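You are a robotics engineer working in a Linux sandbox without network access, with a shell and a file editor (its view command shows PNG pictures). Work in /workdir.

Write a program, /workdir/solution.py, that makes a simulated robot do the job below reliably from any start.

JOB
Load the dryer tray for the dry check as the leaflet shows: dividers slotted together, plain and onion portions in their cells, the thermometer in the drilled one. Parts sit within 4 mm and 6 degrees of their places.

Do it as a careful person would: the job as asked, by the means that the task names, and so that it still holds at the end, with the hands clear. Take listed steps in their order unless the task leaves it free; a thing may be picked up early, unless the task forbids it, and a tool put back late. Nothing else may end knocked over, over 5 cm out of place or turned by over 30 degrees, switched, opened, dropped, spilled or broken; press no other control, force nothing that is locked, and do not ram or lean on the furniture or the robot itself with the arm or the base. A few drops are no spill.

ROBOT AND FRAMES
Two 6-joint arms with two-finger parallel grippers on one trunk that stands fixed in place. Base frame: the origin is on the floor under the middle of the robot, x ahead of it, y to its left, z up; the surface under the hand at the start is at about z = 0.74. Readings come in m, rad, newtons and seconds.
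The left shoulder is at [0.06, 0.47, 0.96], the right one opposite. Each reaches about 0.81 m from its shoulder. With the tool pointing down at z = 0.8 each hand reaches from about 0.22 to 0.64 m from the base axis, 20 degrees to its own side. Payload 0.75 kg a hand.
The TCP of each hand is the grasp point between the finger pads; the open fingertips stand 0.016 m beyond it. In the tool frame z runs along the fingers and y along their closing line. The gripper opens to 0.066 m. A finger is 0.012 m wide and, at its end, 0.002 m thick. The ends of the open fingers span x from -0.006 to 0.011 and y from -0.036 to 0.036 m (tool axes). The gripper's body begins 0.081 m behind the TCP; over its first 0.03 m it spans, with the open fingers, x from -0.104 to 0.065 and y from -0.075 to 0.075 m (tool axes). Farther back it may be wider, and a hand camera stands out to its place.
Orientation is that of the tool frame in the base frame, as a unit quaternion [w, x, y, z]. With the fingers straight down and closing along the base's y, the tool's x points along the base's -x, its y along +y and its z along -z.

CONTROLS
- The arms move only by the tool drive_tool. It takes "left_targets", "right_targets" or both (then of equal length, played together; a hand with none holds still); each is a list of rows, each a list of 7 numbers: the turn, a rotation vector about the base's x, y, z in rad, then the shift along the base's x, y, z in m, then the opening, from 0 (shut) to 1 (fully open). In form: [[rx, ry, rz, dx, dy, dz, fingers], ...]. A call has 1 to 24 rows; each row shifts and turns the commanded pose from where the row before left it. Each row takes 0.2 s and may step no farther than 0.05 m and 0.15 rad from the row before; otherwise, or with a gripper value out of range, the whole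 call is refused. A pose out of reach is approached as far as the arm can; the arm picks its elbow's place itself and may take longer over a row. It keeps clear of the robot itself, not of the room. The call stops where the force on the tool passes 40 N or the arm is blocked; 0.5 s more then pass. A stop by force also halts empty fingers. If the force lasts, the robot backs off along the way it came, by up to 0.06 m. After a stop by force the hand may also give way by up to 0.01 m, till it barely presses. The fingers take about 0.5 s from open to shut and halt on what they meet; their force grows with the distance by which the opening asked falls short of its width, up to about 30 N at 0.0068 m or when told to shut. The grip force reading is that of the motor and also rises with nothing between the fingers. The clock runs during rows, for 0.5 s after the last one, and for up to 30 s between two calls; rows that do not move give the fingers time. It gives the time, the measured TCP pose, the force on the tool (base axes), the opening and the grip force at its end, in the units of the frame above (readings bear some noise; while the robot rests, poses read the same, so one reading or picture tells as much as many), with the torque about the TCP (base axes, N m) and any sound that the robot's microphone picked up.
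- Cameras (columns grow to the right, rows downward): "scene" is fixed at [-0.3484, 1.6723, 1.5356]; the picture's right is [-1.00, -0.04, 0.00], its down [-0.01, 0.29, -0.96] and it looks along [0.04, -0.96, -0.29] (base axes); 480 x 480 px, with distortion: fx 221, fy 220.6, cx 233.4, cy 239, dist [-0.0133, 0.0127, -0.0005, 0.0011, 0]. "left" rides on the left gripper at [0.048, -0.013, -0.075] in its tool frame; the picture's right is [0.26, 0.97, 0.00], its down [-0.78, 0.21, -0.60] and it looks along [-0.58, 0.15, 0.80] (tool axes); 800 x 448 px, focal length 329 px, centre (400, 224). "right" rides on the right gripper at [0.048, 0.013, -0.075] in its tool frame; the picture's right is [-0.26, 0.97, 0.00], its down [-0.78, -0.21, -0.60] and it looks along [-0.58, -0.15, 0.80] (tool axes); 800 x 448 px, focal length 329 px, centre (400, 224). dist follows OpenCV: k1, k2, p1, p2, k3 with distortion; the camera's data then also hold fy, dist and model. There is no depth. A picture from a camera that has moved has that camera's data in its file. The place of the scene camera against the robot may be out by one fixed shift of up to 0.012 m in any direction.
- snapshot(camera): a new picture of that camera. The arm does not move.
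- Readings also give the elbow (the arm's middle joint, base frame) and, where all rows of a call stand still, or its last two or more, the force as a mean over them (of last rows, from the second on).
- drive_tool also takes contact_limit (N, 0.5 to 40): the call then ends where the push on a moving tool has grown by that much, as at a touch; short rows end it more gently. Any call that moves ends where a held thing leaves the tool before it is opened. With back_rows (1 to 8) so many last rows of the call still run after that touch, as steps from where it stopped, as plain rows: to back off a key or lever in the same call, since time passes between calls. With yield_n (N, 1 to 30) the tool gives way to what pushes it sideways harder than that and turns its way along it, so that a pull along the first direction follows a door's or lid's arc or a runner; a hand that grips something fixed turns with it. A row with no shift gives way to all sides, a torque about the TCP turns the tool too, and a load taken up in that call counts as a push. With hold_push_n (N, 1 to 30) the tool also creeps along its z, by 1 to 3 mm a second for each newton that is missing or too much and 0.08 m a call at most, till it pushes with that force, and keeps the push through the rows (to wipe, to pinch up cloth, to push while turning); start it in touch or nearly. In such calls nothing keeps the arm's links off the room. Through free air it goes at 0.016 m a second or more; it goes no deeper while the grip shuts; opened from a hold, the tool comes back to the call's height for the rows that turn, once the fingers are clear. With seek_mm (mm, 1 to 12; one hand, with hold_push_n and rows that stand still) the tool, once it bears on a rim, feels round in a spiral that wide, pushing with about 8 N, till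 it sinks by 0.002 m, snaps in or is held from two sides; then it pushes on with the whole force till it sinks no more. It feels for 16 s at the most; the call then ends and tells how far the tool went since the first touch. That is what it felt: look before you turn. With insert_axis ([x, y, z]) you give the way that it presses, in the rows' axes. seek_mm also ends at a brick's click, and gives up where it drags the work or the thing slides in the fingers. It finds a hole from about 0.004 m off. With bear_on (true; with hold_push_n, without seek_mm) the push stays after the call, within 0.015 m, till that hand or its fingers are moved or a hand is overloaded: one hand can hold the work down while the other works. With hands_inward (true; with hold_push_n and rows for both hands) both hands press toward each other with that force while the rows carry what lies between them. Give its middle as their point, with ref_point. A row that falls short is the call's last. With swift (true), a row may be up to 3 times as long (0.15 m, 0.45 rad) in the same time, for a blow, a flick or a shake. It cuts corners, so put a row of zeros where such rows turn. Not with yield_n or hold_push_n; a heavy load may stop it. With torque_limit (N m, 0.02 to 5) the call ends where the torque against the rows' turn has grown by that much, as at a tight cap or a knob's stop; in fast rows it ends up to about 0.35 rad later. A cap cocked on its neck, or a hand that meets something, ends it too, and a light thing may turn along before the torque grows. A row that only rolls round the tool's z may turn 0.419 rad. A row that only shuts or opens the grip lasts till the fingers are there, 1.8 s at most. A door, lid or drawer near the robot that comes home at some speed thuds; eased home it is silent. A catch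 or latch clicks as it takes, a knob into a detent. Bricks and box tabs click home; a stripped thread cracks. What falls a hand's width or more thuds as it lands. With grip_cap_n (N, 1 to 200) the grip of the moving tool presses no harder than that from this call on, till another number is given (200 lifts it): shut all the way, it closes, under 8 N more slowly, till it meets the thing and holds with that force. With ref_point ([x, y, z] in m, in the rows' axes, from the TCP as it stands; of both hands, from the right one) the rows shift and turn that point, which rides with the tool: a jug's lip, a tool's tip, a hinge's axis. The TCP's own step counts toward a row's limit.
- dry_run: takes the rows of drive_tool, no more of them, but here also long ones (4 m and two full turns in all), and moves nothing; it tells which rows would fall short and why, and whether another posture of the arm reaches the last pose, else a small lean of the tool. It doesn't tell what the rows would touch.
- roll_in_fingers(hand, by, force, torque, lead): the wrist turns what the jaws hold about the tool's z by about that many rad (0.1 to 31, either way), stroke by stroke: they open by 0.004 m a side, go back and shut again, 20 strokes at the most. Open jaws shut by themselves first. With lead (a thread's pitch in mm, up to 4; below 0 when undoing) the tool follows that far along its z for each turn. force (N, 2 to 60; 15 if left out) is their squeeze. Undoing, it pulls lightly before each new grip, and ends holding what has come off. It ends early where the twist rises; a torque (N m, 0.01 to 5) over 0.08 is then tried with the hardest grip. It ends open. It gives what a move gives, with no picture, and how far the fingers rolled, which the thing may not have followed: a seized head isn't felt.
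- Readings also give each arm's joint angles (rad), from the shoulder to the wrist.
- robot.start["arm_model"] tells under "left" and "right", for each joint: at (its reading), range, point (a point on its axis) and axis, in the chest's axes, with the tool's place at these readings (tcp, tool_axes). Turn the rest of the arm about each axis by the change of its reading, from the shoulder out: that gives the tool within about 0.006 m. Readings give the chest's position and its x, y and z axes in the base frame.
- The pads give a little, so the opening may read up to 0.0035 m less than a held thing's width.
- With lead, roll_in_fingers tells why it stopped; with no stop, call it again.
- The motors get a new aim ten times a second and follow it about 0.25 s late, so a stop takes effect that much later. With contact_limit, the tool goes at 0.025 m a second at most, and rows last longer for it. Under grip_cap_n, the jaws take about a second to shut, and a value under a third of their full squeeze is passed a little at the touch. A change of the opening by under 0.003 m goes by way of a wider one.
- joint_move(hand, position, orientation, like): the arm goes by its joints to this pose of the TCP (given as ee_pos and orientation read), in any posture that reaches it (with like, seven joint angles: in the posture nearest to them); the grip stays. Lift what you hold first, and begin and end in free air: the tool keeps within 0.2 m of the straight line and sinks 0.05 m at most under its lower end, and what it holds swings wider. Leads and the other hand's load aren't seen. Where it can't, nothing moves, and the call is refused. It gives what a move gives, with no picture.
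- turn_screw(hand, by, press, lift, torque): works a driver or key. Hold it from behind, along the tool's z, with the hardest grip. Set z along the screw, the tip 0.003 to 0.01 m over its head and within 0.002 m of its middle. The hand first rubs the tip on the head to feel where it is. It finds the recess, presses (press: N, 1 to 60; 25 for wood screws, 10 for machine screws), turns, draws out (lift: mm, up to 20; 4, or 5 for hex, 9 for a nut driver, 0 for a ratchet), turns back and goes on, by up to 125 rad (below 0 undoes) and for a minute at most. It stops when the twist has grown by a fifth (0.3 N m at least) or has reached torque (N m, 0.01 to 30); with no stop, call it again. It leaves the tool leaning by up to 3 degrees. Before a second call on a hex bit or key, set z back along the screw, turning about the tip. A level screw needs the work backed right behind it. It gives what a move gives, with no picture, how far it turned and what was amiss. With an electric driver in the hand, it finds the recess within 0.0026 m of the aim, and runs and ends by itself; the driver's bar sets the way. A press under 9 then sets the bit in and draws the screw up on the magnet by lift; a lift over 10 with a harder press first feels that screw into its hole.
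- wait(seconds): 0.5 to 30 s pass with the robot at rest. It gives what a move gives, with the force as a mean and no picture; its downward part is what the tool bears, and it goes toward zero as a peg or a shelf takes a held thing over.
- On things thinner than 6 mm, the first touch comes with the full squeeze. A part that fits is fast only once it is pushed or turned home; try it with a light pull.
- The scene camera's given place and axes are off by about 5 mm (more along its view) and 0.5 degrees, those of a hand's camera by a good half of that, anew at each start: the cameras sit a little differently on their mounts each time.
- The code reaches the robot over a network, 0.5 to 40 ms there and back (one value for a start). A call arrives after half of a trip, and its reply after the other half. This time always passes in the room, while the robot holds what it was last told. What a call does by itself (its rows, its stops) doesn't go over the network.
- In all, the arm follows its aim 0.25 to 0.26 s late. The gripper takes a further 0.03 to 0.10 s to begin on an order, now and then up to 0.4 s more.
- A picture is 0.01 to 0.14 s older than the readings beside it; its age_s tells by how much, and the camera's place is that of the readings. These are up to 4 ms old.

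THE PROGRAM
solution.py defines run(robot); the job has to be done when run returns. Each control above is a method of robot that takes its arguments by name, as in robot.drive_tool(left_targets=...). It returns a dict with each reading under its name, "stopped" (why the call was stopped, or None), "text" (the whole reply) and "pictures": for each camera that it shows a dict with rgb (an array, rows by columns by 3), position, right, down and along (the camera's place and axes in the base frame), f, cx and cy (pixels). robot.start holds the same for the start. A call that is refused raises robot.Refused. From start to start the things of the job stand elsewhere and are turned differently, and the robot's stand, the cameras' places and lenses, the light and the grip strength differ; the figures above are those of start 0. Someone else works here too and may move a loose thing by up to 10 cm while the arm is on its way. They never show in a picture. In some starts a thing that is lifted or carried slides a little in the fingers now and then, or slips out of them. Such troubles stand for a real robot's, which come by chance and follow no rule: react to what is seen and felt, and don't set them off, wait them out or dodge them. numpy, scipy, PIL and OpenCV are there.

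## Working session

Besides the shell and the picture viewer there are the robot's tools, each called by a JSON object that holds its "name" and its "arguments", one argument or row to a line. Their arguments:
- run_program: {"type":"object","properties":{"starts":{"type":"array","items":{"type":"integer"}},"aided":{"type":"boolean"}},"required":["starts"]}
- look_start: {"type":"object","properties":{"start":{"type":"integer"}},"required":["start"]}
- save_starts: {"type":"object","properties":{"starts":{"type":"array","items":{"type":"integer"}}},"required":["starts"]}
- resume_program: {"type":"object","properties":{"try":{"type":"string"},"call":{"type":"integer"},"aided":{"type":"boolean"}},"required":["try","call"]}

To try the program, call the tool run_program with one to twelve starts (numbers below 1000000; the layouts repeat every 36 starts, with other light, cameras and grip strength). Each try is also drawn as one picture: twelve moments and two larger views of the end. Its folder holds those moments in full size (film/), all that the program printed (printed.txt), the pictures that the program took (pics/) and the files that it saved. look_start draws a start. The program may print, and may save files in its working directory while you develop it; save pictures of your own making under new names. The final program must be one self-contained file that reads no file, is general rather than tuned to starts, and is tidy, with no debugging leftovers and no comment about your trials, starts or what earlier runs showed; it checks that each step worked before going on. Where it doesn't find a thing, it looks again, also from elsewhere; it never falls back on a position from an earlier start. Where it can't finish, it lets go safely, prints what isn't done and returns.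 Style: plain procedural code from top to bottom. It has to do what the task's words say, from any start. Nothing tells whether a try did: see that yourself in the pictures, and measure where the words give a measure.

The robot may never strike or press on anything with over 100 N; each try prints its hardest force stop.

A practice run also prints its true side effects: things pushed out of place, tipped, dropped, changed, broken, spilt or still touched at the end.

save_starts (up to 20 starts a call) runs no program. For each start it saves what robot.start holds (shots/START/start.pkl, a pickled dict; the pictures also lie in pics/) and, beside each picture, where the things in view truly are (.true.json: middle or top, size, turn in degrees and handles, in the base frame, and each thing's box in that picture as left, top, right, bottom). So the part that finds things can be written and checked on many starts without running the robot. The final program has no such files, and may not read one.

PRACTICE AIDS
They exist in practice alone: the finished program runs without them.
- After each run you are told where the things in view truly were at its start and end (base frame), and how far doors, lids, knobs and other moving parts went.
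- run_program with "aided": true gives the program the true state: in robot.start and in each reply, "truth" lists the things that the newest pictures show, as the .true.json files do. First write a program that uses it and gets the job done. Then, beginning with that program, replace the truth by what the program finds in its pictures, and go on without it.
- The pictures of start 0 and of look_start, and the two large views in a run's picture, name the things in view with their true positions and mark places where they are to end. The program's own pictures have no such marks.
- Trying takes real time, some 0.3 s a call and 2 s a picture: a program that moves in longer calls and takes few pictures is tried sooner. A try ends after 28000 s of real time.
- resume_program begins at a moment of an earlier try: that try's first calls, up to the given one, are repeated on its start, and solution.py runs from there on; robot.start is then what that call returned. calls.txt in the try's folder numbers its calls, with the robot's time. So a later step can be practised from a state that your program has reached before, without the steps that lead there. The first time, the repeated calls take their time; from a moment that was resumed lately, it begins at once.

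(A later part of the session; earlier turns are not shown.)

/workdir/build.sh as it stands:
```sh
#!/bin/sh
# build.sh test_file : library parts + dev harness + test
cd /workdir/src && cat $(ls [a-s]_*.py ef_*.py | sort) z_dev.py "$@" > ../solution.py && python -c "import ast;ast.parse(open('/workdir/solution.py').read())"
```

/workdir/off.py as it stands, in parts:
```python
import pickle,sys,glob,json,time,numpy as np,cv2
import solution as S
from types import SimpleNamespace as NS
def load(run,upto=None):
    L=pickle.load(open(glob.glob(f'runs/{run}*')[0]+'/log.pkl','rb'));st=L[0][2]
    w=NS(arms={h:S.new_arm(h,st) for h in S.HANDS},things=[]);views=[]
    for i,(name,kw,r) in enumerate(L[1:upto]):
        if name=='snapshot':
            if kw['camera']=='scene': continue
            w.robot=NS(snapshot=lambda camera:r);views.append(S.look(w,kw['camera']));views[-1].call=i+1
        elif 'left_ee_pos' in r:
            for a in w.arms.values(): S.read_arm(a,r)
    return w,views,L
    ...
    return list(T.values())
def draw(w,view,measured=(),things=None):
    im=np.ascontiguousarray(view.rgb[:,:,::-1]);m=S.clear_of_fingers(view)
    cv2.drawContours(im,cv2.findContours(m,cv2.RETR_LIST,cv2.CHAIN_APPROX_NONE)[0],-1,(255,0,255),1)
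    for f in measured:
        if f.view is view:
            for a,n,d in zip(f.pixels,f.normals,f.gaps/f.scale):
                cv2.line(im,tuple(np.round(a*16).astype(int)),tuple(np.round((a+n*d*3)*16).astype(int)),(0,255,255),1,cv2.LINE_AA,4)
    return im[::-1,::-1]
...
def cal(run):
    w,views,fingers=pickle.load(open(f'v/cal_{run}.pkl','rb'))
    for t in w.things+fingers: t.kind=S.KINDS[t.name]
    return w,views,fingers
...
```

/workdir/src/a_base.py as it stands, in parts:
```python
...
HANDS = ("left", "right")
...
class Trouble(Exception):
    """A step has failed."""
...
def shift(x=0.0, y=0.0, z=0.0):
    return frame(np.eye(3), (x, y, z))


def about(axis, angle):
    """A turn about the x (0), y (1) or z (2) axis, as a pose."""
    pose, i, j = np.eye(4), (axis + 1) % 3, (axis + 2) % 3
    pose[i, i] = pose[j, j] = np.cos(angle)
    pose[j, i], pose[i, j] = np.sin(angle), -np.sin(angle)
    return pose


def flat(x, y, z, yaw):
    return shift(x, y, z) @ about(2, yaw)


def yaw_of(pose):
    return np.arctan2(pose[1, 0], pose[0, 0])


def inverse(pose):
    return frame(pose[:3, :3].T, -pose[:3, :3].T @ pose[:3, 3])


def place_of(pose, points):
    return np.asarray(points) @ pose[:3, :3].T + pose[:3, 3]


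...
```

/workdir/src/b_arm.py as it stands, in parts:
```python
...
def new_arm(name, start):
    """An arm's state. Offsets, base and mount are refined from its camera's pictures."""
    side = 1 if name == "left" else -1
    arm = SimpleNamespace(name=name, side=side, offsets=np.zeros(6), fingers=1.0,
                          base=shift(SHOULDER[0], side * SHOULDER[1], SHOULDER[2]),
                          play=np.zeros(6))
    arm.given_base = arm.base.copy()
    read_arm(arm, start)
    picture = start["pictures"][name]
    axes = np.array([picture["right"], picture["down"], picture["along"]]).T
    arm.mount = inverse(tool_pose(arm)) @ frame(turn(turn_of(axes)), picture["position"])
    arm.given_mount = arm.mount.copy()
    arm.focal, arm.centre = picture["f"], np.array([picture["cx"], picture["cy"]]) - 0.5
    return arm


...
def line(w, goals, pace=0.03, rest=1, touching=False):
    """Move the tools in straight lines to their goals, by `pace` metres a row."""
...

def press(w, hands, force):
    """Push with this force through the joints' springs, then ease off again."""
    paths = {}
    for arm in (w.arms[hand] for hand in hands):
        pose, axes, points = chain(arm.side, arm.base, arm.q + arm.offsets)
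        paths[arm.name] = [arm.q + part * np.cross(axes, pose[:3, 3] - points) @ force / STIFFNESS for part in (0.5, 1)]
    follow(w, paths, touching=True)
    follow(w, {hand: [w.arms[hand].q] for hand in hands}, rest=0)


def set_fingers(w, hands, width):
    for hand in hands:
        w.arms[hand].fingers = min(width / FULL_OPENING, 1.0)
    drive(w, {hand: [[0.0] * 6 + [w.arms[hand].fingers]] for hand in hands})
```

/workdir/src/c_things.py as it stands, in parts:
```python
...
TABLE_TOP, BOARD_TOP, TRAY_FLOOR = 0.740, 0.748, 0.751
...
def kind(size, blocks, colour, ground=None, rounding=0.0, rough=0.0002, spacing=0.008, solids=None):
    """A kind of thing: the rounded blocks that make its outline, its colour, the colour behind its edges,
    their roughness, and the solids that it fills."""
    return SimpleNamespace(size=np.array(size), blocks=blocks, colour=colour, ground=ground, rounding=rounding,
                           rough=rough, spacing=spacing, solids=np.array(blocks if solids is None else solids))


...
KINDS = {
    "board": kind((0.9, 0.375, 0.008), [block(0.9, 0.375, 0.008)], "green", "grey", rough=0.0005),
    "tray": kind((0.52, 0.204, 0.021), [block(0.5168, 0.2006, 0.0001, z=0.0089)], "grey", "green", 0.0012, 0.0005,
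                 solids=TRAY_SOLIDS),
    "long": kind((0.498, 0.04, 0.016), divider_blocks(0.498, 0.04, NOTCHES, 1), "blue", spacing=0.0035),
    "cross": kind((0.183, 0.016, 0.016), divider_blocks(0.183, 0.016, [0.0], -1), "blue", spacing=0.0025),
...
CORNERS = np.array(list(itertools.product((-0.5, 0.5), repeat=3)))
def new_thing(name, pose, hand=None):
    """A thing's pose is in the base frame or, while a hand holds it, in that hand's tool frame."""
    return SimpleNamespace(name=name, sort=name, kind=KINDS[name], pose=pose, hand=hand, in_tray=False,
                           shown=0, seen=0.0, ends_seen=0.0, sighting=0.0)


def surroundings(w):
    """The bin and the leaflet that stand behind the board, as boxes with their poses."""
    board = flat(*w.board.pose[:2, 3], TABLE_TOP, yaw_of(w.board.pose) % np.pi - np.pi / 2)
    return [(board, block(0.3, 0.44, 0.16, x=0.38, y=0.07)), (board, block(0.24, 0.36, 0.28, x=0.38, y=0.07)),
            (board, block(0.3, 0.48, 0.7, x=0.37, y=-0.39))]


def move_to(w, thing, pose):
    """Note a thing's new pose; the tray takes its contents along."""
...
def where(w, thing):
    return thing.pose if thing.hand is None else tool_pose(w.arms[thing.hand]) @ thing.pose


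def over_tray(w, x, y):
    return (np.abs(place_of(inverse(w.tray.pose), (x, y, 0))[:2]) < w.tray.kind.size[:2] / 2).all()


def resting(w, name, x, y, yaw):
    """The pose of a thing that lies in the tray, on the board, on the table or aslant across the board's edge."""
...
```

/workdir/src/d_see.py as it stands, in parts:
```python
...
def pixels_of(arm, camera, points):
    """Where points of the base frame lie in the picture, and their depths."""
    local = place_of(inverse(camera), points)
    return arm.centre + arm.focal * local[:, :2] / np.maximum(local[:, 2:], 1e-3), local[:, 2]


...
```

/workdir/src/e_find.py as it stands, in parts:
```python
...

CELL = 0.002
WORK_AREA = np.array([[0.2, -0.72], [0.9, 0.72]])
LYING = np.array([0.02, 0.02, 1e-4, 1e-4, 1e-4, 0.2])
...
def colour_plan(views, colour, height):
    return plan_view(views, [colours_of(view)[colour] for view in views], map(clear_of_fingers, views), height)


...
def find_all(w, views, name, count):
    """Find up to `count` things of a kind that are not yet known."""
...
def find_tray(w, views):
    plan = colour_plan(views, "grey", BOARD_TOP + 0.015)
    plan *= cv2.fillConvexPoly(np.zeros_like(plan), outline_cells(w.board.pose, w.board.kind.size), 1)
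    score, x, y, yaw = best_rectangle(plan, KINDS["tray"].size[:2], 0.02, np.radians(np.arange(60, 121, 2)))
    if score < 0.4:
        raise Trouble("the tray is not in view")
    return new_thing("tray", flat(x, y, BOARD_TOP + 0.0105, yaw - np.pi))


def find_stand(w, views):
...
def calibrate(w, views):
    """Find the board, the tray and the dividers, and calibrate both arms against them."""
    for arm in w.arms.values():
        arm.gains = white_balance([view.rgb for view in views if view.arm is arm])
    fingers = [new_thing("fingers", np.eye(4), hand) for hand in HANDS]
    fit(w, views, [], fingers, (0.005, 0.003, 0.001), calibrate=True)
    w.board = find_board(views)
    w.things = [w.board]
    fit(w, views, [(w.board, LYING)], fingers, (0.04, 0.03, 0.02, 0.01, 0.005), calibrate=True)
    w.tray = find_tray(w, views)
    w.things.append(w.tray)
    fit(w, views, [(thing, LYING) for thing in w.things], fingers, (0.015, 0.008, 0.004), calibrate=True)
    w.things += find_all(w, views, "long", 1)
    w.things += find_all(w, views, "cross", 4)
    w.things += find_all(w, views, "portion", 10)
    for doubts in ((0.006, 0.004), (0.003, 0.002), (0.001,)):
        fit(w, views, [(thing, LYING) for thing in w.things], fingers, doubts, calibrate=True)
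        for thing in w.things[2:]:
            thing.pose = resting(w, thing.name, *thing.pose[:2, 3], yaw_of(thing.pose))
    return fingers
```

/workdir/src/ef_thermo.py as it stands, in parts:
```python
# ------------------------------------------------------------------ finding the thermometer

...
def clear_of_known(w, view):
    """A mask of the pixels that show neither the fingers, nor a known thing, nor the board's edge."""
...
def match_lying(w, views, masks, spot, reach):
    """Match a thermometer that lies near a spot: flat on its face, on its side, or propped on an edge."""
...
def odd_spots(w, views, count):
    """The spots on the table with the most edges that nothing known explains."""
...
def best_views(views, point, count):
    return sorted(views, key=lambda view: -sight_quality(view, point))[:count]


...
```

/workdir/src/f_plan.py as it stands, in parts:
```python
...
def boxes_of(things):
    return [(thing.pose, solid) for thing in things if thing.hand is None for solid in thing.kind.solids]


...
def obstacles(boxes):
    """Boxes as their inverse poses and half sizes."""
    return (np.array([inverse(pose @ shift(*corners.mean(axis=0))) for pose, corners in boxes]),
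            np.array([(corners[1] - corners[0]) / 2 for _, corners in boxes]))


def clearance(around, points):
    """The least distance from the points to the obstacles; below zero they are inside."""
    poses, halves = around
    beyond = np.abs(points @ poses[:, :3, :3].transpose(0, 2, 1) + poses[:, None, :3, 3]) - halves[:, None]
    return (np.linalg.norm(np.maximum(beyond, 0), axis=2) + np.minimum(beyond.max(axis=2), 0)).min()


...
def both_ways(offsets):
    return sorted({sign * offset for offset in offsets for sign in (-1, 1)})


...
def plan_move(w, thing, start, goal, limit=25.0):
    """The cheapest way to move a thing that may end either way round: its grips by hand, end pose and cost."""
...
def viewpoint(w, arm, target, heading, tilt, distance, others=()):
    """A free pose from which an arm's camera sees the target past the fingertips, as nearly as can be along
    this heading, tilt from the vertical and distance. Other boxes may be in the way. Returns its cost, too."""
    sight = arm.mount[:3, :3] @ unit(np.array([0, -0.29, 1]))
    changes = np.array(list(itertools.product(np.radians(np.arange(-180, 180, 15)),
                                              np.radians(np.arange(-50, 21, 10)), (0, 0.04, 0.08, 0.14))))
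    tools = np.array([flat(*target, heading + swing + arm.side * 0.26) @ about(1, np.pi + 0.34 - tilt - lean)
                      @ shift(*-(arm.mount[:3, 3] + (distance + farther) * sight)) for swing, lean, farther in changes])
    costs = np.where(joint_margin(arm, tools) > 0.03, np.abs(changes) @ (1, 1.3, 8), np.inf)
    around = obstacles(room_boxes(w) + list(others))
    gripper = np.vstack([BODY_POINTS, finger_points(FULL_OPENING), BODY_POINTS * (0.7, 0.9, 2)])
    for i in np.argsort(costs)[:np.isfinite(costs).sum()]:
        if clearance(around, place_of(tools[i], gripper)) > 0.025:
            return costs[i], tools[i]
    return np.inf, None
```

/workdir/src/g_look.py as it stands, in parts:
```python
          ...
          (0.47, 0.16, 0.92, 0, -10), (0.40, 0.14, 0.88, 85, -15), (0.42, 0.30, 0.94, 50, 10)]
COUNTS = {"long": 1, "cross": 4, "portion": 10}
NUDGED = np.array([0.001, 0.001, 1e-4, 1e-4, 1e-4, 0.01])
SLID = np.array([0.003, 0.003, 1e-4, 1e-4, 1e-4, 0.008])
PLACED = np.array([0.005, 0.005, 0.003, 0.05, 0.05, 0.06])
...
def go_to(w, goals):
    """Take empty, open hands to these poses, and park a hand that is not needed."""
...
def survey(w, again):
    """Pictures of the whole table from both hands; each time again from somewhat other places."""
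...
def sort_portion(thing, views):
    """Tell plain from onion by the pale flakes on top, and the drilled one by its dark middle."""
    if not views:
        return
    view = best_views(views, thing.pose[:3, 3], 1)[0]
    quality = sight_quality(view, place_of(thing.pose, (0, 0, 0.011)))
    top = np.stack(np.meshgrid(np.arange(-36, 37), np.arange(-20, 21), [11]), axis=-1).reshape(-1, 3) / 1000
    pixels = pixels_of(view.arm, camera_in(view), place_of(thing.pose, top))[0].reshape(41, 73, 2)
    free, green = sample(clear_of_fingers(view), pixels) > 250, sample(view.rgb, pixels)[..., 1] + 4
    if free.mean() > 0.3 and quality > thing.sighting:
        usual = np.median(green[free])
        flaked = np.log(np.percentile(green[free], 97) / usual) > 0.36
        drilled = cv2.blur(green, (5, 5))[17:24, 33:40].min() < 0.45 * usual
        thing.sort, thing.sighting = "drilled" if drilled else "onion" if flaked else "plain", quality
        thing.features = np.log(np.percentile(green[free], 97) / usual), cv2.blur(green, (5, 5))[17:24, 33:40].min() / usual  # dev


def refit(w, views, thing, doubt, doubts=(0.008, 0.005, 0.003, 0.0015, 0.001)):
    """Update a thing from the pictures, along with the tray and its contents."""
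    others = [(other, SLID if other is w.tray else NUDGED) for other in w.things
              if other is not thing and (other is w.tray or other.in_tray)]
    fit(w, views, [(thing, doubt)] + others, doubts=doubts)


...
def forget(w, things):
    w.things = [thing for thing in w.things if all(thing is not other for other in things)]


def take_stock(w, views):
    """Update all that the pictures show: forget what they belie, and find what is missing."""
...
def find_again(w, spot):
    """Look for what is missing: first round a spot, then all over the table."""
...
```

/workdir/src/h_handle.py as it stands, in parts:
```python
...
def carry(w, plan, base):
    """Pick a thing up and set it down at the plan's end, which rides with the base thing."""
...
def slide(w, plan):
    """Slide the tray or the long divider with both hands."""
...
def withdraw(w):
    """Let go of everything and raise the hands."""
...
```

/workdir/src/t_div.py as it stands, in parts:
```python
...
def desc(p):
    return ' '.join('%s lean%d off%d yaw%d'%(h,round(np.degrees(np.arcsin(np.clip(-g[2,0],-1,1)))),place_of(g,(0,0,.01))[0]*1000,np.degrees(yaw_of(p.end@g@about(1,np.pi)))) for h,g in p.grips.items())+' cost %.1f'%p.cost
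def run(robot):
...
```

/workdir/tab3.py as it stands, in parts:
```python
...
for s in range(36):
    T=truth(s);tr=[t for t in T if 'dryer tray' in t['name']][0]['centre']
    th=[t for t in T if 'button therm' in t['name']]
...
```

```bash
cd /workdir && python - <<'E'
import re
p='src/b_arm.py';s=open(p).read()
i=s.index('def press(');j=s.index('def set_fingers')
s=s[:i]+s[j:]
open(p,'w').write(s)
p='src/e_find.py';s=open(p).read()
s=s.replace('''    plan = colour_plan(views, "grey", BOARD_TOP + 0.015)
''','''    plan = 1 - colour_plan(views, "green", BOARD_TOP + 0.015)
''')
s=s.replace("    return fingers\n","    w.things += find_stand(w, views)\n")
s=s.replace('''    w.things += find_all(w, views, "long", 1)
    w.things += find_all(w, views, "cross", 4)
    w.things += find_all(w, views, "portion", 10)
''','''    for name, count in COUNTS.items():
        w.things += find_all(w, views, name, count)
''')
s=s.replace('CELL = 0.002\n','COUNTS = {"long": 1, "cross": 4, "portion": 10}\nCELL = 0.002\n')
open(p,'w').write(s)
p='src/g_look.py';s=open(p).read()
s=s.replace('COUNTS = {"long": 1, "cross": 4, "portion": 10}\n','')
open(p,'w').write(s)
p='src/ef_thermo.py';s=open(p).read()
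s=re.sub(r"    print\(' '.join.*\n","",s)
open(p,'w').write(s)
E
cat > src/k_job.py <<'E'
# ------------------------------------------------------------------ loading the tray

def cells(*spots):
    """Places for portions in the tray's frame, whose x runs to the robot's right and whose y away from it."""
    return [shift(column * 0.0995, row * 0.0465, 0.0035) for column, row in spots]


STEPS = {"long": [shift(z=0.0005)],
         "cross": [flat(x, 0, 0.0005, np.pi / 2) for x in (0.05, -0.05, 0.15, -0.15)],
         "plain": cells((-1, 1), (-1, -1), (-2, 1), (-2, -1)),
         "onion": cells((0, 1), (0, -1), (1, 1), (1, -1), (2, 1)),
         "drilled": cells((2, -1))}
AIMED, ALLOWED = 0.002, 0.0034
NEAREST_TRAY, EASY = 0.44, 3.0


def lies_at(thing, pose, tolerance):
    """Whether a thing lies at a pose, either way round."""
    local = inverse(pose) @ thing.pose
    angle = np.arccos(min(abs(local[0, 0]), 1))
    return (np.linalg.norm(local[:3, 3]) < tolerance and local[2, 2] > 0.997
            and angle < min((tolerance + 0.001) / (thing.kind.size[0] / 2), 0.08))


def next_step(w):
    """The leaflet's first step that is not done: its sort of thing, its open places, and the things for them."""
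    for sort, places in STEPS.items():
        goals = [w.tray.pose @ place for place in places]
        things = [thing for thing in w.things if thing.sort == sort]
        goals_left = [goal for goal in goals if not any(lies_at(thing, goal, ALLOWED) for thing in things)]
        if goals_left:
            return sort, goals_left, [thing for thing in things
                                      if not any(lies_at(thing, goal, ALLOWED) for goal in goals)]
    return None


def free_way(w, direction):
    """How far the tray can slide toward the robot (-1) or away from it (1), and the thing that stops it."""
    stops, half = [(np.inf, None)], w.tray.kind.size / 2
    for thing in w.things[2:]:
        along, across, _ = place_of(inverse(w.tray.pose) @ thing.pose, CORNERS * thing.kind.size).T
        if not thing.in_tray and max(along.min(), -along.max()) < half[0] + 0.006 and across.mean() * direction > 0:
            stops.append(((across * direction).min() - half[1] - 0.02, thing))
    return min(stops, key=lambda stop: stop[0])


def slide_tray(w, goal):
    w.subject = w.tray
    plan = plan_move(w, w.tray, w.tray.pose, goal)
    if plan is None:
        raise Trouble("the tray's rim is out of reach")
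    slide(w, plan)


def free_spots(w, thing):
    """Level spots beside the tray's way where a thing can be put, the nearest first."""
    if thing.name == "long":
        return [w.tray.pose @ shift(0, y, 0.0005) for y in (-0.04, -0.06)]
    around = obstacles(surroundings(w) + boxes_of(other for other in w.things[1:] if other is not thing))
    body = np.array(list(itertools.product(np.linspace(-0.5, 0.5, 9), (-0.5, 0, 0.5), [0]))) * thing.kind.size
    spots = []
    for x, y, yaw in itertools.product(np.arange(-0.15, 0.16, 0.025), both_ways(np.arange(0.32, 0.55, 0.025)),
                                       np.radians([0, 45, 90, 135])):
        pose = resting(w, thing.name, *(w.board.pose[:2, 3] + (x, y)), yaw)
        points = place_of(pose, body)
        if (pose[2, 2] > 0.9999 and np.abs(points[:, 1] - w.tray.pose[1, 3]).min() > 0.275
                and clearance(around, points) > 0.015):
            spots.append(pose)
    return sorted(spots, key=lambda pose: np.linalg.norm(pose[:3, 3] - thing.pose[:3, 3]))


def move_on(w, thing, spots, goal=None):
    """Carry a thing to the first of these spots that it can be taken to, and on from there to any goal."""
    for limit, spot in itertools.product((EASY, 25), spots[:60]):
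        plan = plan_move(w, thing, thing.pose, spot, limit)
        if plan and (goal is None or plan_move(w, thing, spot, goal)):
            w.subject = thing
            carry(w, plan, w.tray if over_tray(w, *spot[:2, 3]) else w.board)
            return True
    return False


def put_aside(w, thing):
    if not move_on(w, thing, free_spots(w, thing)):
        raise Trouble(f"the {thing.name} is in the way")


def load(w, plan):
    """Carry a thing to its place in the tray, and set it right if it has come to lie a little beside it."""
    thing, place = plan.thing, inverse(w.tray.pose) @ plan.end
    w.subject = thing
    for _ in range(3):
        if thing.name == "long" and lies_at(thing, plan.end, 0.02):
            slide(w, plan)
        elif thing.name == "cross":
            long = next(other for other in w.things if other.name == "long")
            plan.end = long.pose @ inverse(w.tray.pose @ about(2, np.pi * (long.pose[:3, 0] @ w.tray.pose[:3, 0] < 0))) @ plan.end
            carry(w, plan, long)
        else:
            carry(w, plan, w.tray)
        tolerance = ALLOWED if thing.name == "cross" else AIMED
        plan = None if lies_at(thing, w.tray.pose @ place, tolerance) else plan_move(w, thing, thing.pose,
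                                                                                     w.tray.pose @ place)
        if plan is None:
            break


def advance(w, sort, goals, things):
    """Bring one thing to its place or, failing that, do something that makes it possible."""
    if not things:
        raise Trouble(f"no {sort} portion is left")
    strays = [thing for thing in things if thing.in_tray]
    goal = goals[0]
    if strays:
        things = strays[:1]
        goal = next((goal for goal in goals if lies_at(things[0], goal, 0.03)), goal)
    plans = [plan_move(w, thing, thing.pose, goal) for thing in things]
    plan = min(filter(None, plans), key=lambda plan: plan.cost - 10 * plan.thing.pose[0, 3], default=None)
    gap, blocker = free_way(w, -1)
    wanted = w.tray.pose[0, 3] - NEAREST_TRAY
    note(w, "plan", sort, plan, gap, wanted)
    if (plan is None or plan.cost > EASY) and min(gap, wanted) > 0.02:
        slide_tray(w, shift(-min(gap, wanted)) @ w.tray.pose)
    elif plan:
        load(w, plan)
    elif wanted > 0.02:
        put_aside(w, blocker)
    elif not any(move_on(w, thing, goals[1:] + free_spots(w, thing), goal) for thing in things):
        raise Trouble(f"no {sort} one can be brought to its place")


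def recover(w):
    """After a trouble: let go, and find the thing again that was being handled."""
    withdraw(w)
    thing, w.subject = w.subject, None
    if thing is w.tray:
        w.surveys += 1
        views = survey(w, w.surveys)
        move_to(w, w.tray, find_tray(w, views).pose)
        refit(w, views, w.tray, LYING, (0.015, 0.008, 0.004, 0.002, 0.001))
    elif thing:
        forget(w, [thing])
        find_again(w, thing.pose[:3, 3])


E
cat > src/z_dev.py <<'E'
# ---- dev harness
import pickle as _pickle, time as _time, traceback as _tb
class Spy:
    def __init__(s,robot):
        s._r=robot; s.start=robot.start; s.Refused=robot.Refused; s.log=[('start',{},robot.start)]; s.t0=_time.time(); s.truth=robot.start.get('truth'); s.n=0; s.marks=0; s.last=robot.start; s.out=open('notes.txt','w')
    def __getattr__(s,name):
        f=getattr(s._r,name)
        def g(**kw):
            r=f(**kw); s.n+=1
            if 'left_ee_pos' in r: s.last=r
            if r.get('truth'): s.truth=r['truth']
            s.log.append((name,kw,{k:v for k,v in r.items() if k!='pictures'})); return r
        return g
    def save(s):
        _pickle.dump(s.log,open('log.pkl','wb')); print('calls',s.n,'pictures',sum(l[0]=='snapshot' for l in s.log),'real s',round(_time.time()-s.t0),'cpu',round(_time.process_time()))
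np.set_printoptions(precision=1,suppress=True,linewidth=200)
def mm(step): return ' '.join('%.1f'%v for v in np.r_[step[:3]*1000,np.degrees(step[3:])])
_NAMES={'long':'long','cross':'cross','portion':'portion','tray':'dryer tray','thermometer':'button thermom'}
def true_of(w,thing):
    T=[x for x in (w.robot.truth or []) if _NAMES[thing.name] in x['name']]
    x=min(T,key=lambda x:np.linalg.norm(np.array(x['centre'])-where(w,thing)[:3,3]),default=None)
    return x if x and np.linalg.norm(np.array(x['centre'])-where(w,thing)[:3,3])<0.11 else None
def desc(p):
    if p is None: return 'none'
    return ' '.join('%s lean%d off%d yaw%d'%(h,round(np.degrees(np.arcsin(np.clip(-g[2,0],-1,1)))),place_of(g,(0,0,.01))[0]*1000,np.degrees(yaw_of(p.end@g@about(1,np.pi)))) for h,g in p.grips.items())+' cost %.1f from %s'%(p.cost,mm(p.thing.pose[:3,3]))
def checkpoint(w):
    r,m=w.robot,getattr(w,'measured',None);w.robot=w.measured=None
    _pickle.dump(w,open('cp_%d.pkl'%r.n,'wb'));w.robot,w.measured=r,m
    print(r.n,'checkpoint',file=r.out,flush=True)
def resume(robot,path):
    w=_pickle.load(open(path,'rb'));w.robot=robot;robot.n=int(path.split('cp_')[1][:-4])
    for t in w.things: t.kind=KINDS[t.name]
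    return w
def keep(w,tag,data):
    r,m=w.robot,getattr(w,'measured',None);w.robot=w.measured=None
    _pickle.dump((w,data),open('k_%d_%s.pkl'%(r.n,tag),'wb'));w.robot,w.measured=r,m
def note(w,what,thing=None,v=None,*more):
    R=w.robot;t=''
    if R is None or not hasattr(R,'out'): return
    if what=='plan': print(R.n,'== plan',thing,desc(v),'gap %.3f wanted %.3f'%more,file=R.out,flush=True);return
    if not hasattr(thing,'name'): print(R.n,what,thing if thing is not None else '',v if v is not None else '',*more,file=R.out,flush=True);return
    if what in('before','held','placed','slid to','found'):
        ims={}
        for f in w.measured:
            im=ims.setdefault(id(f.view),np.ascontiguousarray(f.view.rgb[:,:,::-1]))
            for a,b,c in zip(f.pixels,f.normals*(f.gaps/f.scale)[:,None],f.clear): cv2.line(im,tuple(np.round(a*16).astype(int)),tuple(np.round((a+b*3*c)*16).astype(int)),(0,255,255) if c else (0,0,255),1,cv2.LINE_AA,4)
        for j,im in enumerate(list(ims.values())[:3]):
            im=np.ascontiguousarray(im[::-1,::-1]);cv2.putText(im,f'{R.n} {what} {thing.name}',(5,20),0,0.7,(255,255,255),2);cv2.imwrite(f'm{R.n:04d}_{j}.jpg',im)
        t='seen %.2f/%.2f n%d'%(thing.seen,thing.ends_seen,thing.shown)
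        if thing.name=='portion' and what in('before','found'): t+=' %s %.2f %.2f q%.0f'%(thing.sort,*getattr(thing,'features',(0,0)),thing.sighting)
        x,tr=true_of(w,thing),true_of(w,w.tray)
        if x and tr:
            a=inverse(flat(*tr['centre'],np.radians(tr['yaw'])))@flat(*x['centre'],np.radians(x['yaw']));b=inverse(w.tray.pose)@where(w,thing)
            if thing is w.tray: a=flat(*tr['centre'],np.radians(tr['yaw']));b=thing.pose
            t+=" | true %.0f %.0f %.0f y%.0f t%s est-true %s y%.1f"%(*a[:3,3]*1000,np.degrees(yaw_of(a)),x['tilt'],mm(b[:3,3]-a[:3,3]),(np.degrees(yaw_of(b)-yaw_of(a))+90)%180-90)
    if what in('shut',): t='w '+' '.join('%.1f'%(a.width*1000) for a in w.arms.values())
    print(R.n,what,thing.name,'' if v is None else mm(v),t,file=R.out,flush=True)
E
cat > src/t_job.py <<'E'
RESUME=None
def run(robot):
    robot=Spy(robot)
    try:
        if RESUME: w=resume(robot,RESUME)
        else:
            w=SimpleNamespace(robot=robot,arms={h:new_arm(h,robot.start) for h in HANDS},things=[],surveys=0,subject=None)
            views=survey(w,0)
            calibrate(w,views)
            take_stock(w,views)
            w.home=w.tray.pose
            spot=odd_spots(w,views,1)[0];near=best_views(views,spot,4)
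            sc,P=match_lying(w,near,[clear_of_known(w,v) for v in near],spot,.016)
            w.things.append(new_thing('thermometer',P))
            note(w,'things',[(t.sort,mm(t.pose[:3,3]),round(t.seen,2)) for t in w.things],sc)
        troubles=0
        while troubles<4:
            checkpoint(w)
            try:
                step=next_step(w)
                if step is None: break
                advance(w,*step)
            except Trouble as e:
                troubles+=1
                print(robot.n,'TROUBLE',e);note(w,'TROUBLE',str(e))
                recover(w)
        slide_tray(w,w.home)
        go_to(w,{})
    except Exception: _tb.print_exc()
    finally: robot.save()
E
./build.sh t_job.py; cat > o12.py <<'E'
from off import *
import io
w,views,fingers=cal('010_start0')
for t in w.things:
    t.sort=t.name;t.sighting=0
w.robot=None
t0=time.time();S.take_stock(w,views);print(time.time()-t0,[(t.sort,round(t.seen,2),round(t.ends_seen,2),t.shown) for t in w.things])
print(S.find_tray(w,views).pose[:2,3],w.tray.pose[:2,3])
for h,a in w.arms.items():
  for tg,hd,tl in(((0.5,0.05*a.side,.76),-a.side*np.pi/2,1.05),((0.6,0.4*a.side,.76),0,.5)):
    t0=time.time();c,T=S.viewpoint(w,a,np.array(tg),hd,tl,0.22);cam=T@a.mount
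    print(h,c,T[:3,3],cam[:3,3],S.pixels_of(a,cam,np.array([tg])),time.time()-t0)
p=[t for t in w.things if t.name=='portion'][0]
t0=time.time();print(len(S.free_spots(w,p)),time.time()-t0,S.free_way(w,-1)[0],S.next_step(w)[0])
E
python - <<'E'
import re
s=open('/workdir/off.py').read()
s=s.replace("import solution as S","import solution as S\nnp.set_printoptions(precision=3,suppress=True,linewidth=200)")
open('/workdir/off.py','w').write(s)
E
export OMP_NUM_THREADS=1 OPENBLAS_NUM_THREADS=1; python o12.py
```

```text
Traceback (most recent call last):
  File "/workdir/o12.py", line 7, in <module>
    t0=time.time();S.take_stock(w,views);print(time.time()-t0,[(t.sort,round(t.seen,2),round(t.ends_seen,2),t.shown) for t in w.things])
                                                                                             ^^^^^^^^^^^
AttributeError: 'types.SimpleNamespace' object has no attribute 'ends_seen'
```

```bash
cd /workdir && sed -i 's/t.sort=t.name;t.sighting=0/t.sort=t.name;t.sighting=0;t.ends_seen=t.shown=0/' o12.py && export OMP_NUM_THREADS=1 OPENBLAS_NUM_THREADS=1; python o12.py
```

```text
5.632338047027588 [('board', np.float64(0.87), 0, 0), ('tray', np.float64(0.59), np.float64(0.78), 973), ('long', np.float64(0.83), np.float64(0.86), 4418), ('cross', np.float64(0.72), np.float64(0.7), 660), ('cross', np.float64(0.79), np.float64(0.76), 715), ('cross', np.float64(0.68), np.float64(0.81), 1157), ('cross', np.float64(0.76), np.float64(0.78), 1221), ('plain', np.float64(0.99), np.float64(0.99), 411), ('plain', np.float64(0.99), np.float64(0.99), 515), ('onion', np.float64(0.97), np.float64(0.96), 142), ('onion', np.float64(0.97), np.float64(0.96), 482), ('plain', np.float64(0.98), np.float64(0.99), 592), ('onion', np.float64(0.97), np.float64(0.97), 348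), ('drilled', np.float64(0.96), np.float64(0.92), 420), ('plain', np.float64(0.98), np.float64(0.99), 308), ('onion', np.float64(0.97), np.float64(0.97), 459), ('onion', np.float64(0.97), np.float64(0.99), 389)]
[ 0.596 -0.03 ] [ 0.583 -0.03 ]
left 0.0 [0.466 0.148 0.841] [0.432 0.23  0.868] (array([[399.5  , 128.003]]), array([0.211])) 0.04002737998962402
left 0.0 [0.557 0.381 0.883] [0.502 0.354 0.951] (array([[399.5  , 128.003]]), array([0.211])) 0.046999216079711914
right 0.0 [ 0.468 -0.15   0.84 ] [ 0.433 -0.23   0.868] (array([[399.5  , 128.003]]), array([0.211])) 0.038590431213378906
right 0.0 [ 0.555 -0.383  0.883] [ 0.502 -0.354  0.952] (array([[399.5  , 128.003]]), array([0.211])) 0.03895974159240723
80 0.3324747085571289 0.00573603148568114 long
```

```bash
cd /workdir && python - <<'E'
p='src/e_find.py';s=open(p).read()
s=s.replace('''    plan = 1 - colour_plan(views, "green", BOARD_TOP + 0.015)
''','''    plan = sum(colour_plan(views, colour, BOARD_TOP + 0.015) for colour in ("grey", "brown"))
''')
open(p,'w').write(s)
p='src/f_plan.py';s=open(p).read()
s=s.replace("heading + swing + arm.side * 0.26","heading + swing")
open(p,'w').write(s)
E
./build.sh t_job.py
```

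```text
(no output)
```

{"name": "run_program", "arguments": {
  "starts": [1,17],
  "aided": true
}}

```text
start 1: the program ran to its end; ended at 354 s after 222 calls; force stops 0; side effects: none; picture: runs/014_start1/film.png
truly, at the start (base frame, m): dryer tray middle [0.579, 0.02, 0.758], turned -90.0 degrees; long divider middle [0.431, 0.02, 0.756], turned -90.0 degrees; cross divider middle [0.348, 0.135, 0.756], turned -90.0 degrees; cross divider middle [0.348, -0.095, 0.756], turned -90.0 degrees; cross divider middle [0.388, 0.135, 0.756], turned -90.0 degrees; cross divider middle [0.388, -0.095, 0.756], turned -90.0 degrees; plain beef portion middle [0.331, 0.331, 0.759], turned -86.0 degrees; plain beef portion middle [0.406, 0.425, 0.759], turned -3.0 degrees; plain beef portion middle [0.449, 0.54, 0.751], turned -1.0 degrees; plain beef portion middle [0.565, 0.509, 0.755], turned -69.0 degrees; onion beef portion middle [0.386, -0.295, 0.759], turned 3.0 degrees; onion beef portion middle [0.345, -0.452, 0.756], turned -74.0 degrees; onion beef portion middle [0.448, -0.507, 0.751], turned -105.0 degrees; onion beef portion middle [0.507, -0.36, 0.759], turned 99.0 degrees; onion beef portion middle [0.626, -0.295, 0.759], turned 3.0 degrees; drilled onion portion middle [0.623, -0.424, 0.759], turned -178.0 degrees
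truly, at the end (base frame, m): dryer tray middle [0.519, 0.023, 0.758], turned -90.0 degrees; long divider middle [0.519, 0.023, 0.759], turned -90.0 degrees; cross divider middle [0.348, 0.135, 0.756], turned -90.0 degrees; cross divider middle [0.348, -0.095, 0.756], turned -90.0 degrees; cross divider middle [0.52, 0.073, 0.759], turned -179.0 degrees; cross divider middle [0.519, -0.027, 0.759], turned -179.0 degrees; plain beef portion middle [0.331, 0.331, 0.759], turned -86.0 degrees; plain beef portion middle [0.406, 0.425, 0.759], turned -3.0 degrees; plain beef portion middle [0.449, 0.54, 0.751], turned -1.0 degrees; plain beef portion middle [0.565, 0.509, 0.755], turned -69.0 degrees; onion beef portion middle [0.386, -0.295, 0.759], turned 3.0 degrees; onion beef portion middle [0.345, -0.452, 0.756], turned -74.0 degrees; onion beef portion middle [0.448, -0.507, 0.751], turned -105.0 degrees; onion beef portion middle [0.507, -0.36, 0.759], turned 99.0 degrees; onion beef portion middle [0.626, -0.295, 0.759], turned 3.0 degrees; drilled onion portion middle [0.623, -0.424, 0.759], turned -178.0 degrees
35 TROUBLE the long is not where it was
151 TROUBLE the cross sits badly in the fingers
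Traceback (most recent call last):
  File "solution.py", line 1526, in run
    advance(w,*step)
    ~~~~~~~^^^^^^^^^
  File "solution.py", line 1427, in advance
    load(w, plan)
    ~~~~^^^^^^^^^
  File "solution.py", line 1400, in load
    carry(w, plan, long)
    ~~~~~^^^^^^^^^^^^^^^
  File "solution.py", line 1265, in carry
    set_down(w, plan, base, place)
    ~~~~~~~~^^^^^^^^^^^^^^^^^^^^^^
  File "solution.py", line 1243, in set_down
    see_held(w, thing, hands)
    ~~~~~~~~^^^^^^^^^^^^^^^^^
  File "solution.py", line 1231, in see_held
    raise Trouble(f"the {thing.name} sits badly in the fingers")
<run_path>.Trouble: the cross sits badly in the fingers

During handling of the above exception, another exception occurred:

Traceback (most recent call last):
  File "solution.py", line 1530, in run
    recover(w)
    ~~~~~~~^^^
  File "solution.py", line 1445, in recover
    find_again(w, thing.pose[:3, 3])
    ~~~~~~~~~~^^^^^^^^^^^^^^^^^^^^^^
  File "solution.py", line 1145, in find_again
    raise Trouble("cannot find every " + " and ".join(missing(w)))
<run_path>.Trouble: cannot find every cross
calls 222 pictures 91 real s 430 cpu 107

start 17: the program ran to its end; ended at 245 s after 135 calls; force stops 0; side effects: none; picture: runs/014_start17/film.png
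truly, at the start (base frame, m): dryer tray middle [0.528, 0.027, 0.758], turned -90.0 degrees; long divider middle [0.38, 0.027, 0.756], turned -90.0 degrees; cross divider middle [0.298, 0.143, 0.756], turned -90.0 degrees; cross divider middle [0.297, -0.087, 0.756], turned -90.0 degrees; cross divider middle [0.338, 0.142, 0.756], turned -90.0 degrees; cross divider middle [0.337, -0.088, 0.756], turned -90.0 degrees; plain beef portion middle [0.462, 0.41, 0.759], turned -74.0 degrees; plain beef portion middle [0.357, 0.432, 0.759], turned -3.0 degrees; plain beef portion middle [0.672, 0.38, 0.756], turned -6.0 degrees; plain beef portion middle [0.444, 0.544, 0.751], turned -35.0 degrees; onion beef portion middle [0.334, -0.288, 0.759], turned 3.0 degrees; onion beef portion middle [0.548, -0.492, 0.751], turned 63.0 degrees; onion beef portion middle [0.454, -0.288, 0.759], turned -5.0 degrees; onion beef portion middle [0.541, -0.374, 0.759], turned -9.0 degrees; onion beef portion middle [0.39, -0.378, 0.759], turned -20.0 degrees; drilled onion portion middle [0.399, -0.482, 0.751], turned -175.0 degrees
truly, at the end (base frame, m): dryer tray middle [0.529, 0.027, 0.758], turned -90.0 degrees; long divider middle [0.38, 0.027, 0.756], turned -91.0 degrees; cross divider middle [0.298, 0.143, 0.756], turned -90.0 degrees; cross divider middle [0.297, -0.087, 0.756], turned -90.0 degrees; cross divider middle [0.338, 0.142, 0.756], turned -90.0 degrees; cross divider middle [0.337, -0.088, 0.756], turned -90.0 degrees; plain beef portion middle [0.462, 0.41, 0.759], turned -74.0 degrees; plain beef portion middle [0.357, 0.432, 0.759], turned -3.0 degrees; plain beef portion middle [0.672, 0.38, 0.756], turned -6.0 degrees; plain beef portion middle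 [0.444, 0.544, 0.751], turned -35.0 degrees; onion beef portion middle [0.334, -0.288, 0.759], turned 3.0 degrees; onion beef portion middle [0.548, -0.492, 0.751], turned 63.0 degrees; onion beef portion middle [0.454, -0.288, 0.759], turned -5.0 degrees; onion beef portion middle [0.541, -0.374, 0.759], turned -9.0 degrees; onion beef portion middle [0.39, -0.378, 0.759], turned -20.0 degrees; drilled onion portion middle [0.399, -0.482, 0.751], turned -175.0 degrees
46 TROUBLE the long sits badly in the fingers
62 TROUBLE the long is not where it was
90 TROUBLE the long sits badly in the fingers
107 TROUBLE the long is not where it was
calls 135 pictures 48 real s 461 cpu 86
```

```bash
cd /workdir && grep -v things runs/014_start1/notes.txt | cut -c1-170; grep -v things runs/014_start17/notes.txt | cut -c1-170 | head -40
```

```text
30 checkpoint
30 == plan long left lean0 off190 yaw90 right lean10 off-215 yaw90 cost 0.5 from 436.4 40.9 756.0 gap 0.006 wanted 0.144
35 before long -0.1 -0.4 0.0 0.0 0.0 0.4 seen 0.78/0.08 n934 | true -0 -148 -2 y0 t0 est-true -18.7 1.1 -0.8 y0.2
35 TROUBLE the long is not where it was 
48 located long 0.0 0.0 1.2 -0.0 -0.3 0.0 
48 found long  seen 0.86/0.70 n1063 | true -0 -148 -2 y0 t0 est-true 3.0 0.3 -0.8 y0.0
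48 checkpoint
48 == plan long left lean5 off190 yaw-89 right lean10 off-215 yaw90 cost 0.5 from 436.6 20.0 756.0 gap 0.006 wanted 0.144
52 before long 0.8 2.5 0.0 -0.0 -0.0 0.2 seen 0.95/0.69 n1498 | true -0 -148 -2 y0 t0 est-true -0.7 1.2 -0.8 y0.1
55 down long -1.8 1.1 -1.1 
56 shut long -1.6 1.1 -0.7 w 2.0 2.1
61 held long 0.5 0.4 -1.4 -0.2 -0.3 0.6 seen 0.88/0.93 n60 | true 0 1 34 y0 t1 est-true -1.0 0.4 -0.6 y-0.4
63 entry long 0.5 0.6 1.9 
64 lower long 1.1 -0.6 -0.7 
69 located long 0.0 0.0 1.2 -0.1 -0.2 0.0 
69 placed long -0.1 -0.9 -0.3 -0.0 -0.0 0.3 seen 0.87/0.26 n1224 | true 1 -1 1 y0 t0 est-true -0.1 0.9 -0.8 y0.3
69 checkpoint
69 == plan cross right lean40 off-23 yaw0 cost 3.8 from 393.0 136.4 756.0 gap 0.061 wanted 0.145
74 before tray -1.0 0.6 0.0 0.0 0.0 0.2 seen 0.81/0.88 n111 | true 579 20 758 y-90 t0 est-true 5.0 3.3 0.9 y0.7
76 down tray -0.9 -0.9 -3.5 
77 shut tray -0.4 -1.1 -2.2 w 6.0 6.3
80 slid tray -3.5 -1.2 -0.9 
85 slid to tray 0.2 2.9 -0.0 0.0 -0.0 0.6 seen 0.90/0.89 n137 | true 519 23 758 y-90 t0 est-true 5.3 2.6 0.8 y1.1
85 checkpoint
85 == plan cross right lean20 off-17 yaw1 cost 1.3 from 394.0 -93.8 756.1 gap -0.002 wanted 0.084
88 before cross 1.6 1.5 -0.0 0.0 -0.0 0.2 seen 0.67/0.38 n249 | true 118 -131 -2 y0 t0 est-true -2.5 0.5 -0.8 y-0.7
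91 down cross 2.1 -0.4 0.2 
92 shut cross 2.1 -0.4 0.4 w 66.0 2.1
98 held cross 0.2 0.6 0.7 0.1 0.6 0.4 seen 0.65/0.76 n150 | true 53 3 30 y-89 t1 est-true 0.8 0.1 -1.4 y-1.4
101 entry cross 0.2 -0.0 -1.5 
102 lower cross 1.3 0.3 -2.8 
106 located cross 0.0 0.0 2.2 -4.0 0.8 0.0 
106 placed cross -0.9 0.7 1.8 -4.0 0.9 1.2 seen 0.95/0.44 n225 | true 51 -1 1 y-88 t0 est-true 0.1 0.4 1.4 y-1.0
106 checkpoint
106 == plan cross left lean5 off-17 yaw1 cost 0.5 from 393.0 136.4 756.0 gap -0.005 wanted 0.082
110 before cross -1.8 1.2 -0.0 0.0 0.0 -0.0 seen 0.87/0.69 n268 | true -112 -131 -2 y0 t0 est-true -1.5 0.3 -0.8 y-0.7
112 down cross 0.4 -1.0 -0.5 
113 shut cross 0.1 -1.7 -0.2 w 1.9 66.0
119 held cross -0.3 0.3 -1.1 -0.1 0.1 0.1 seen 0.55/0.64 n137 | true -49 -2 30 y-89 t1 est-true 4.5 -0.2 0.2 y-0.7
119 held cross -0.3 0.3 -1.2 -0.1 0.0 0.1 seen 0.55/0.64 n136 | true -49 -2 30 y-89 t1 est-true 4.9 -0.1 0.3 y-0.7
119 held cross -0.2 0.4 -0.3 -0.1 1.0 -0.1 seen 0.55/0.44 n134 | true -49 -2 30 y-89 t1 est-true 3.8 -0.0 -0.6 y-0.6
122 entry cross -0.4 0.8 -0.8 
123 lower cross -0.3 -1.1 -7.0 
126 held cross -0.2 0.1 -0.6 -0.2 -0.9 -0.1 seen 0.68/0.69 n149 | true -50 -4 28 y-89 t1 est-true 3.2 1.3 -0.5 y-0.2
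129 entry cross -2.0 -1.0 -1.5 
130 lower cross -1.2 0.8 -3.4 
134 located cross 0.0 0.0 3.1 2.9 1.1 -0.0 
134 placed cross 0.8 -0.6 -0.5 -0.0 0.0 0.0 seen 0.97/0.67 n180 | true -49 -3 1 y-89 t0 est-true 6.5 2.0 -0.9 y-0.5
138 before cross -0.6 -1.9 0.0 -0.0 0.0 0.0 seen 0.78/0.82 n160 | true -49 -3 1 y-89 t0 est-true 6.4 0.6 -0.9 y-0.4
141 down cross 1.0 1.8 -3.8 
142 shut cross 1.0 1.7 -2.2 w 1.7 66.0
148 held cross 0.5 2.0 -0.6 0.1 0.1 0.1 seen 0.53/0.56 n142 | true -48 -4 34 y-89 t1 est-true -3.2 0.2 -0.7 y-0.6
148 held cross 0.4 2.0 -0.6 0.1 0.0 0.1 seen 0.52/0.56 n142 | true -48 -4 34 y-89 t1 est-true -4.6 0.3 -0.8 y-0.5
148 held cross 0.6 1.6 -2.1 0.1 3.3 0.2 seen 0.26/0.40 n149 | true -48 -4 34 y-89 t1 est-true -5.1 0.1 0.7 y-0.6
148 held cross -10.7 1.7 -2.4 0.1 0.3 0.6 seen 0.43/0.06 n149 | true -48 -4 34 y-89 t1 est-true -5.1 -11.0 -0.9 y-1.1
148 held cross -10.4 1.8 -2.0 0.2 -0.5 0.6 seen 0.45/0.07 n147 | true -48 -4 34 y-89 t1 est-true -5.1 -10.7 -1.4 y-1.0
148 held cross -10.7 1.6 -2.9 0.1 2.4 0.5 seen 0.22/0.06 n155 | true -48 -4 34 y-89 t1 est-true -5.1 -11.3 -0.5 y-1.0
148 held cross 10.7 2.0 1.1 0.1 0.1 -0.0 seen 0.48/0.11 n136 | true -48 -4 34 y-89 t1 est-true -4.9 10.6 -0.7 y-0.4
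148 held cross 10.6 2.0 1.2 0.1 -0.0 -0.2 seen 0.50/0.11 n140 | true -48 -4 34 y-89 t1 est-true -5.1 10.4 -0.8 y-0.3
148 held cross 13.4 1.4 -2.7 0.2 5.4 -0.4 seen 0.20/0.00 n148 | true -48 -4 34 y-89 t1 est-true -5.6 12.5 3.5 y-0.1
151 TROUBLE the cross sits badly in the fingers 
160 located cross 0.0 0.0 -1.6 1.1 4.9 0.1 
160 found cross  seen 0.38/0.21 n188
191 located cross 0.0 0.0 1.0 -6.0 -1.7 0.1 
191 found cross  seen 0.07/0.23 n189
222 located cross 0.0 0.0 8.4 -4.5 -2.8 0.1 
222 found cross  seen 0.05/0.18 n269
30 checkpoint
30 == plan long left lean0 off190 yaw-90 right lean0 off-190 yaw89 cost 0.0 from 377.5 26.5 756.0 gap 0.006 wanted 0.086
34 before long 0.9 -0.1 -0.0 -0.0 -0.0 0.0 seen 0.86/0.56 n1103 | true -0 -148 -2 y0 t0 est-true 0.1 1.0 -0.7 y-0.0
37 down long 1.4 0.2 -0.6 
38 shut long 0.6 0.5 -0.3 w 2.0 2.0
43 held long 0.0 -0.1 0.9 -0.1 -0.1 0.2 seen 0.86/0.00 n37 | true 1 -1 32 y0 t0 est-true -0.1 0.7 -2.2 y-0.1
43 held long 3.3 -0.1 -37.2 0.0 -10.2 0.2 seen 0.74/0.00 n18 | true 1 -1 32 y0 t0 est-true -3.2 0.7 35.8 y-0.1
43 held long 3.9 0.2 37.1 -0.1 9.5 0.1 seen 0.79/0.00 n19 | true 1 -1 32 y0 t0 est-true -4.2 0.9 -38.4 y-0.0
43 held long -12.0 -0.1 0.9 -0.1 -0.1 0.2 seen 0.73/0.00 n47 | true 1 -1 32 y0 t0 est-true 11.9 0.6 -2.4 y-0.1
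43 held long -8.7 -0.1 -37.3 0.0 -9.7 0.2 seen 0.56/0.00 n27 | true 1 -1 32 y0 t0 est-true 8.7 0.7 35.9 y-0.1
43 held long -8.0 0.3 37.1 -0.1 8.9 0.1 seen 0.65/0.00 n26 | true 1 -1 32 y0 t0 est-true 7.8 1.0 -38.5 y-0.0
43 held long 12.0 -0.1 0.8 -0.1 -0.1 0.2 seen 0.75/0.00 n46 | true 1 -1 32 y0 t0 est-true -12.1 0.6 -2.2 y-0.1
43 held long 15.2 -0.2 -37.0 -0.0 -10.7 0.2 seen 0.79/0.00 n19 | true 1 -1 32 y0 t0 est-true -15.1 0.6 35.7 y-0.1
43 held long 15.9 0.3 36.9 -0.1 9.8 0.2 seen 0.80/0.00 n20 | true 1 -1 32 y0 t0 est-true -16.1 0.9 -38.2 y-0.0
46 TROUBLE the long sits badly in the fingers 
58 located long 0.0 0.0 2.0 0.3 -0.8 -0.0 
58 found long  seen 0.68/0.00 n1097 | true -1 -146 -2 y0 t0 est-true 19.7 -0.4 -0.7 y-0.2
58 checkpoint
58 == plan long left lean0 off190 yaw-90 right lean0 off-190 yaw89 cost 0.0 from 379.1 8.2 756.0 gap 0.004 wanted 0.086
62 before long 1.1 2.6 -0.0 -0.0 -0.0 0.3 seen 0.83/0.00 n1091 | true -1 -146 -2 y0 t0 est-true 17.0 0.7 -0.7 y-0.2
62 TROUBLE the long is not where it was 
74 located long 0.0 0.0 2.4 0.4 -0.9 -0.0 
74 found long  seen 0.72/0.53 n1064 | true -1 -146 -2 y0 t0 est-true 0.9 -0.4 -0.7 y-0.2
74 checkpoint
74 == plan long left lean0 off190 yaw-90 right lean0 off-190 yaw-90 cost 0.0 from 379.6 26.5 756.0 gap 0.003 wanted 0.086
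79 before long -0.6 0.5 -0.0 -0.0 0.0 -0.2 seen 0.78/0.93 n693 | true -1 -146 -2 y0 t0 est-true 0.5 0.4 -0.7 y-0.5
81 down long 0.7 -0.2 0.9 
82 shut long 0.4 0.2 1.1 w 1.9 2.2
87 held long 0.1 -0.2 0.0 0.1 -0.9 0.3 seen 0.71/0.00 n37 | true 0 0 30 y0 t0 est-true -1.2 0.2 -1.6 y-0.3
87 held long 3.6 -0.1 -37.1 -0.0 -10.5 0.3 seen 0.78/0.00 n18 | true 0 0 30 y0 t0 est-true -4.4 0.7 35.6 y-0.0
87 held long 3.6 0.3 37.1 -0.1 9.1 0.2 seen 0.76/0.00 n20 | true 0 0 30 y0 t0 est-true -5.1 0.4 -38.7 y-0.2
87 held long -9.0 -0.2 -0.3 0.0 -0.9 0.3 seen 0.65/0.12 n47 | true 0 0 30 y0 t0 est-true 7.8 0.2 -1.3 y-0.2
87 held long -8.3 -0.1 -37.3 0.0 -9.8 0.2 seen 0.56/0.00 n27 | true 0 0 30 y0 t0 est-true 7.6 0.7 35.6 y-0.1
87 held long -8.4 0.3 37.2 -0.1 8.7 0.2 seen 0.61/0.00 n28 | true 0 0 30 y0 t0 est-true 6.9 0.4 -38.9 y-0.2
87 held long 12.0 -0.1 -0.1 0.1 -0.9 0.3 seen 0.74/0.00 n37 | true 0 0 30 y0 t0 est-true -13.2 0.3 -1.4 y-0.3
87 held long 15.5 -0.2 -36.9 -0.0 -10.8 0.3 seen 0.79/0.00 n19 | true 0 0 30 y0 t0 est-true -16.3 0.6 35.5 y-0.1
87 held long 15.5 0.3 37.1 -0.1 9.7 0.2 seen 0.76/0.00 n20 | true 0 0 30 y0 t0 est-true -17.1 0.4 -38.5 y-0.2
90 TROUBLE the long sits badly in the fingers 
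103 located long 0.0 0.0 2.0 0.3 -0.9 -0.0 
103 found long  seen 0.69/0.00 n1079 | true -0 -148 -2 y-1 t0 est-true 18.0 -0.7 -0.7 y0.6
```

```bash
cd /workdir && cat > mm.py <<'E'
import sys,cv2,numpy as np,glob
# mm.py run cols scale names...
run=glob.glob(f'runs/{sys.argv[1]}*')[0];cols=int(sys.argv[2]);sc=float(sys.argv[3]);ims=[]
for n in sys.argv[4:]:
    n,_,j=n.partition('_')
    for f in sorted(glob.glob(f'{run}/m{int(n):04d}_{j or "*"}.jpg')): ims.append(cv2.resize(cv2.imread(f),None,fx=sc,fy=sc,interpolation=cv2.INTER_AREA if sc<1 else cv2.INTER_CUBIC))
while len(ims)%cols: ims.append(np.zeros_like(ims[0]))
cv2.imwrite('v/m.png',np.vstack([np.hstack(ims[i:i+cols]) for i in range(0,len(ims),cols)]))
E
python mm.py 014_start1 2 1 119 134 138 148; ls -d runs/014*
```

```text
runs/014_start1
runs/014_start17
```

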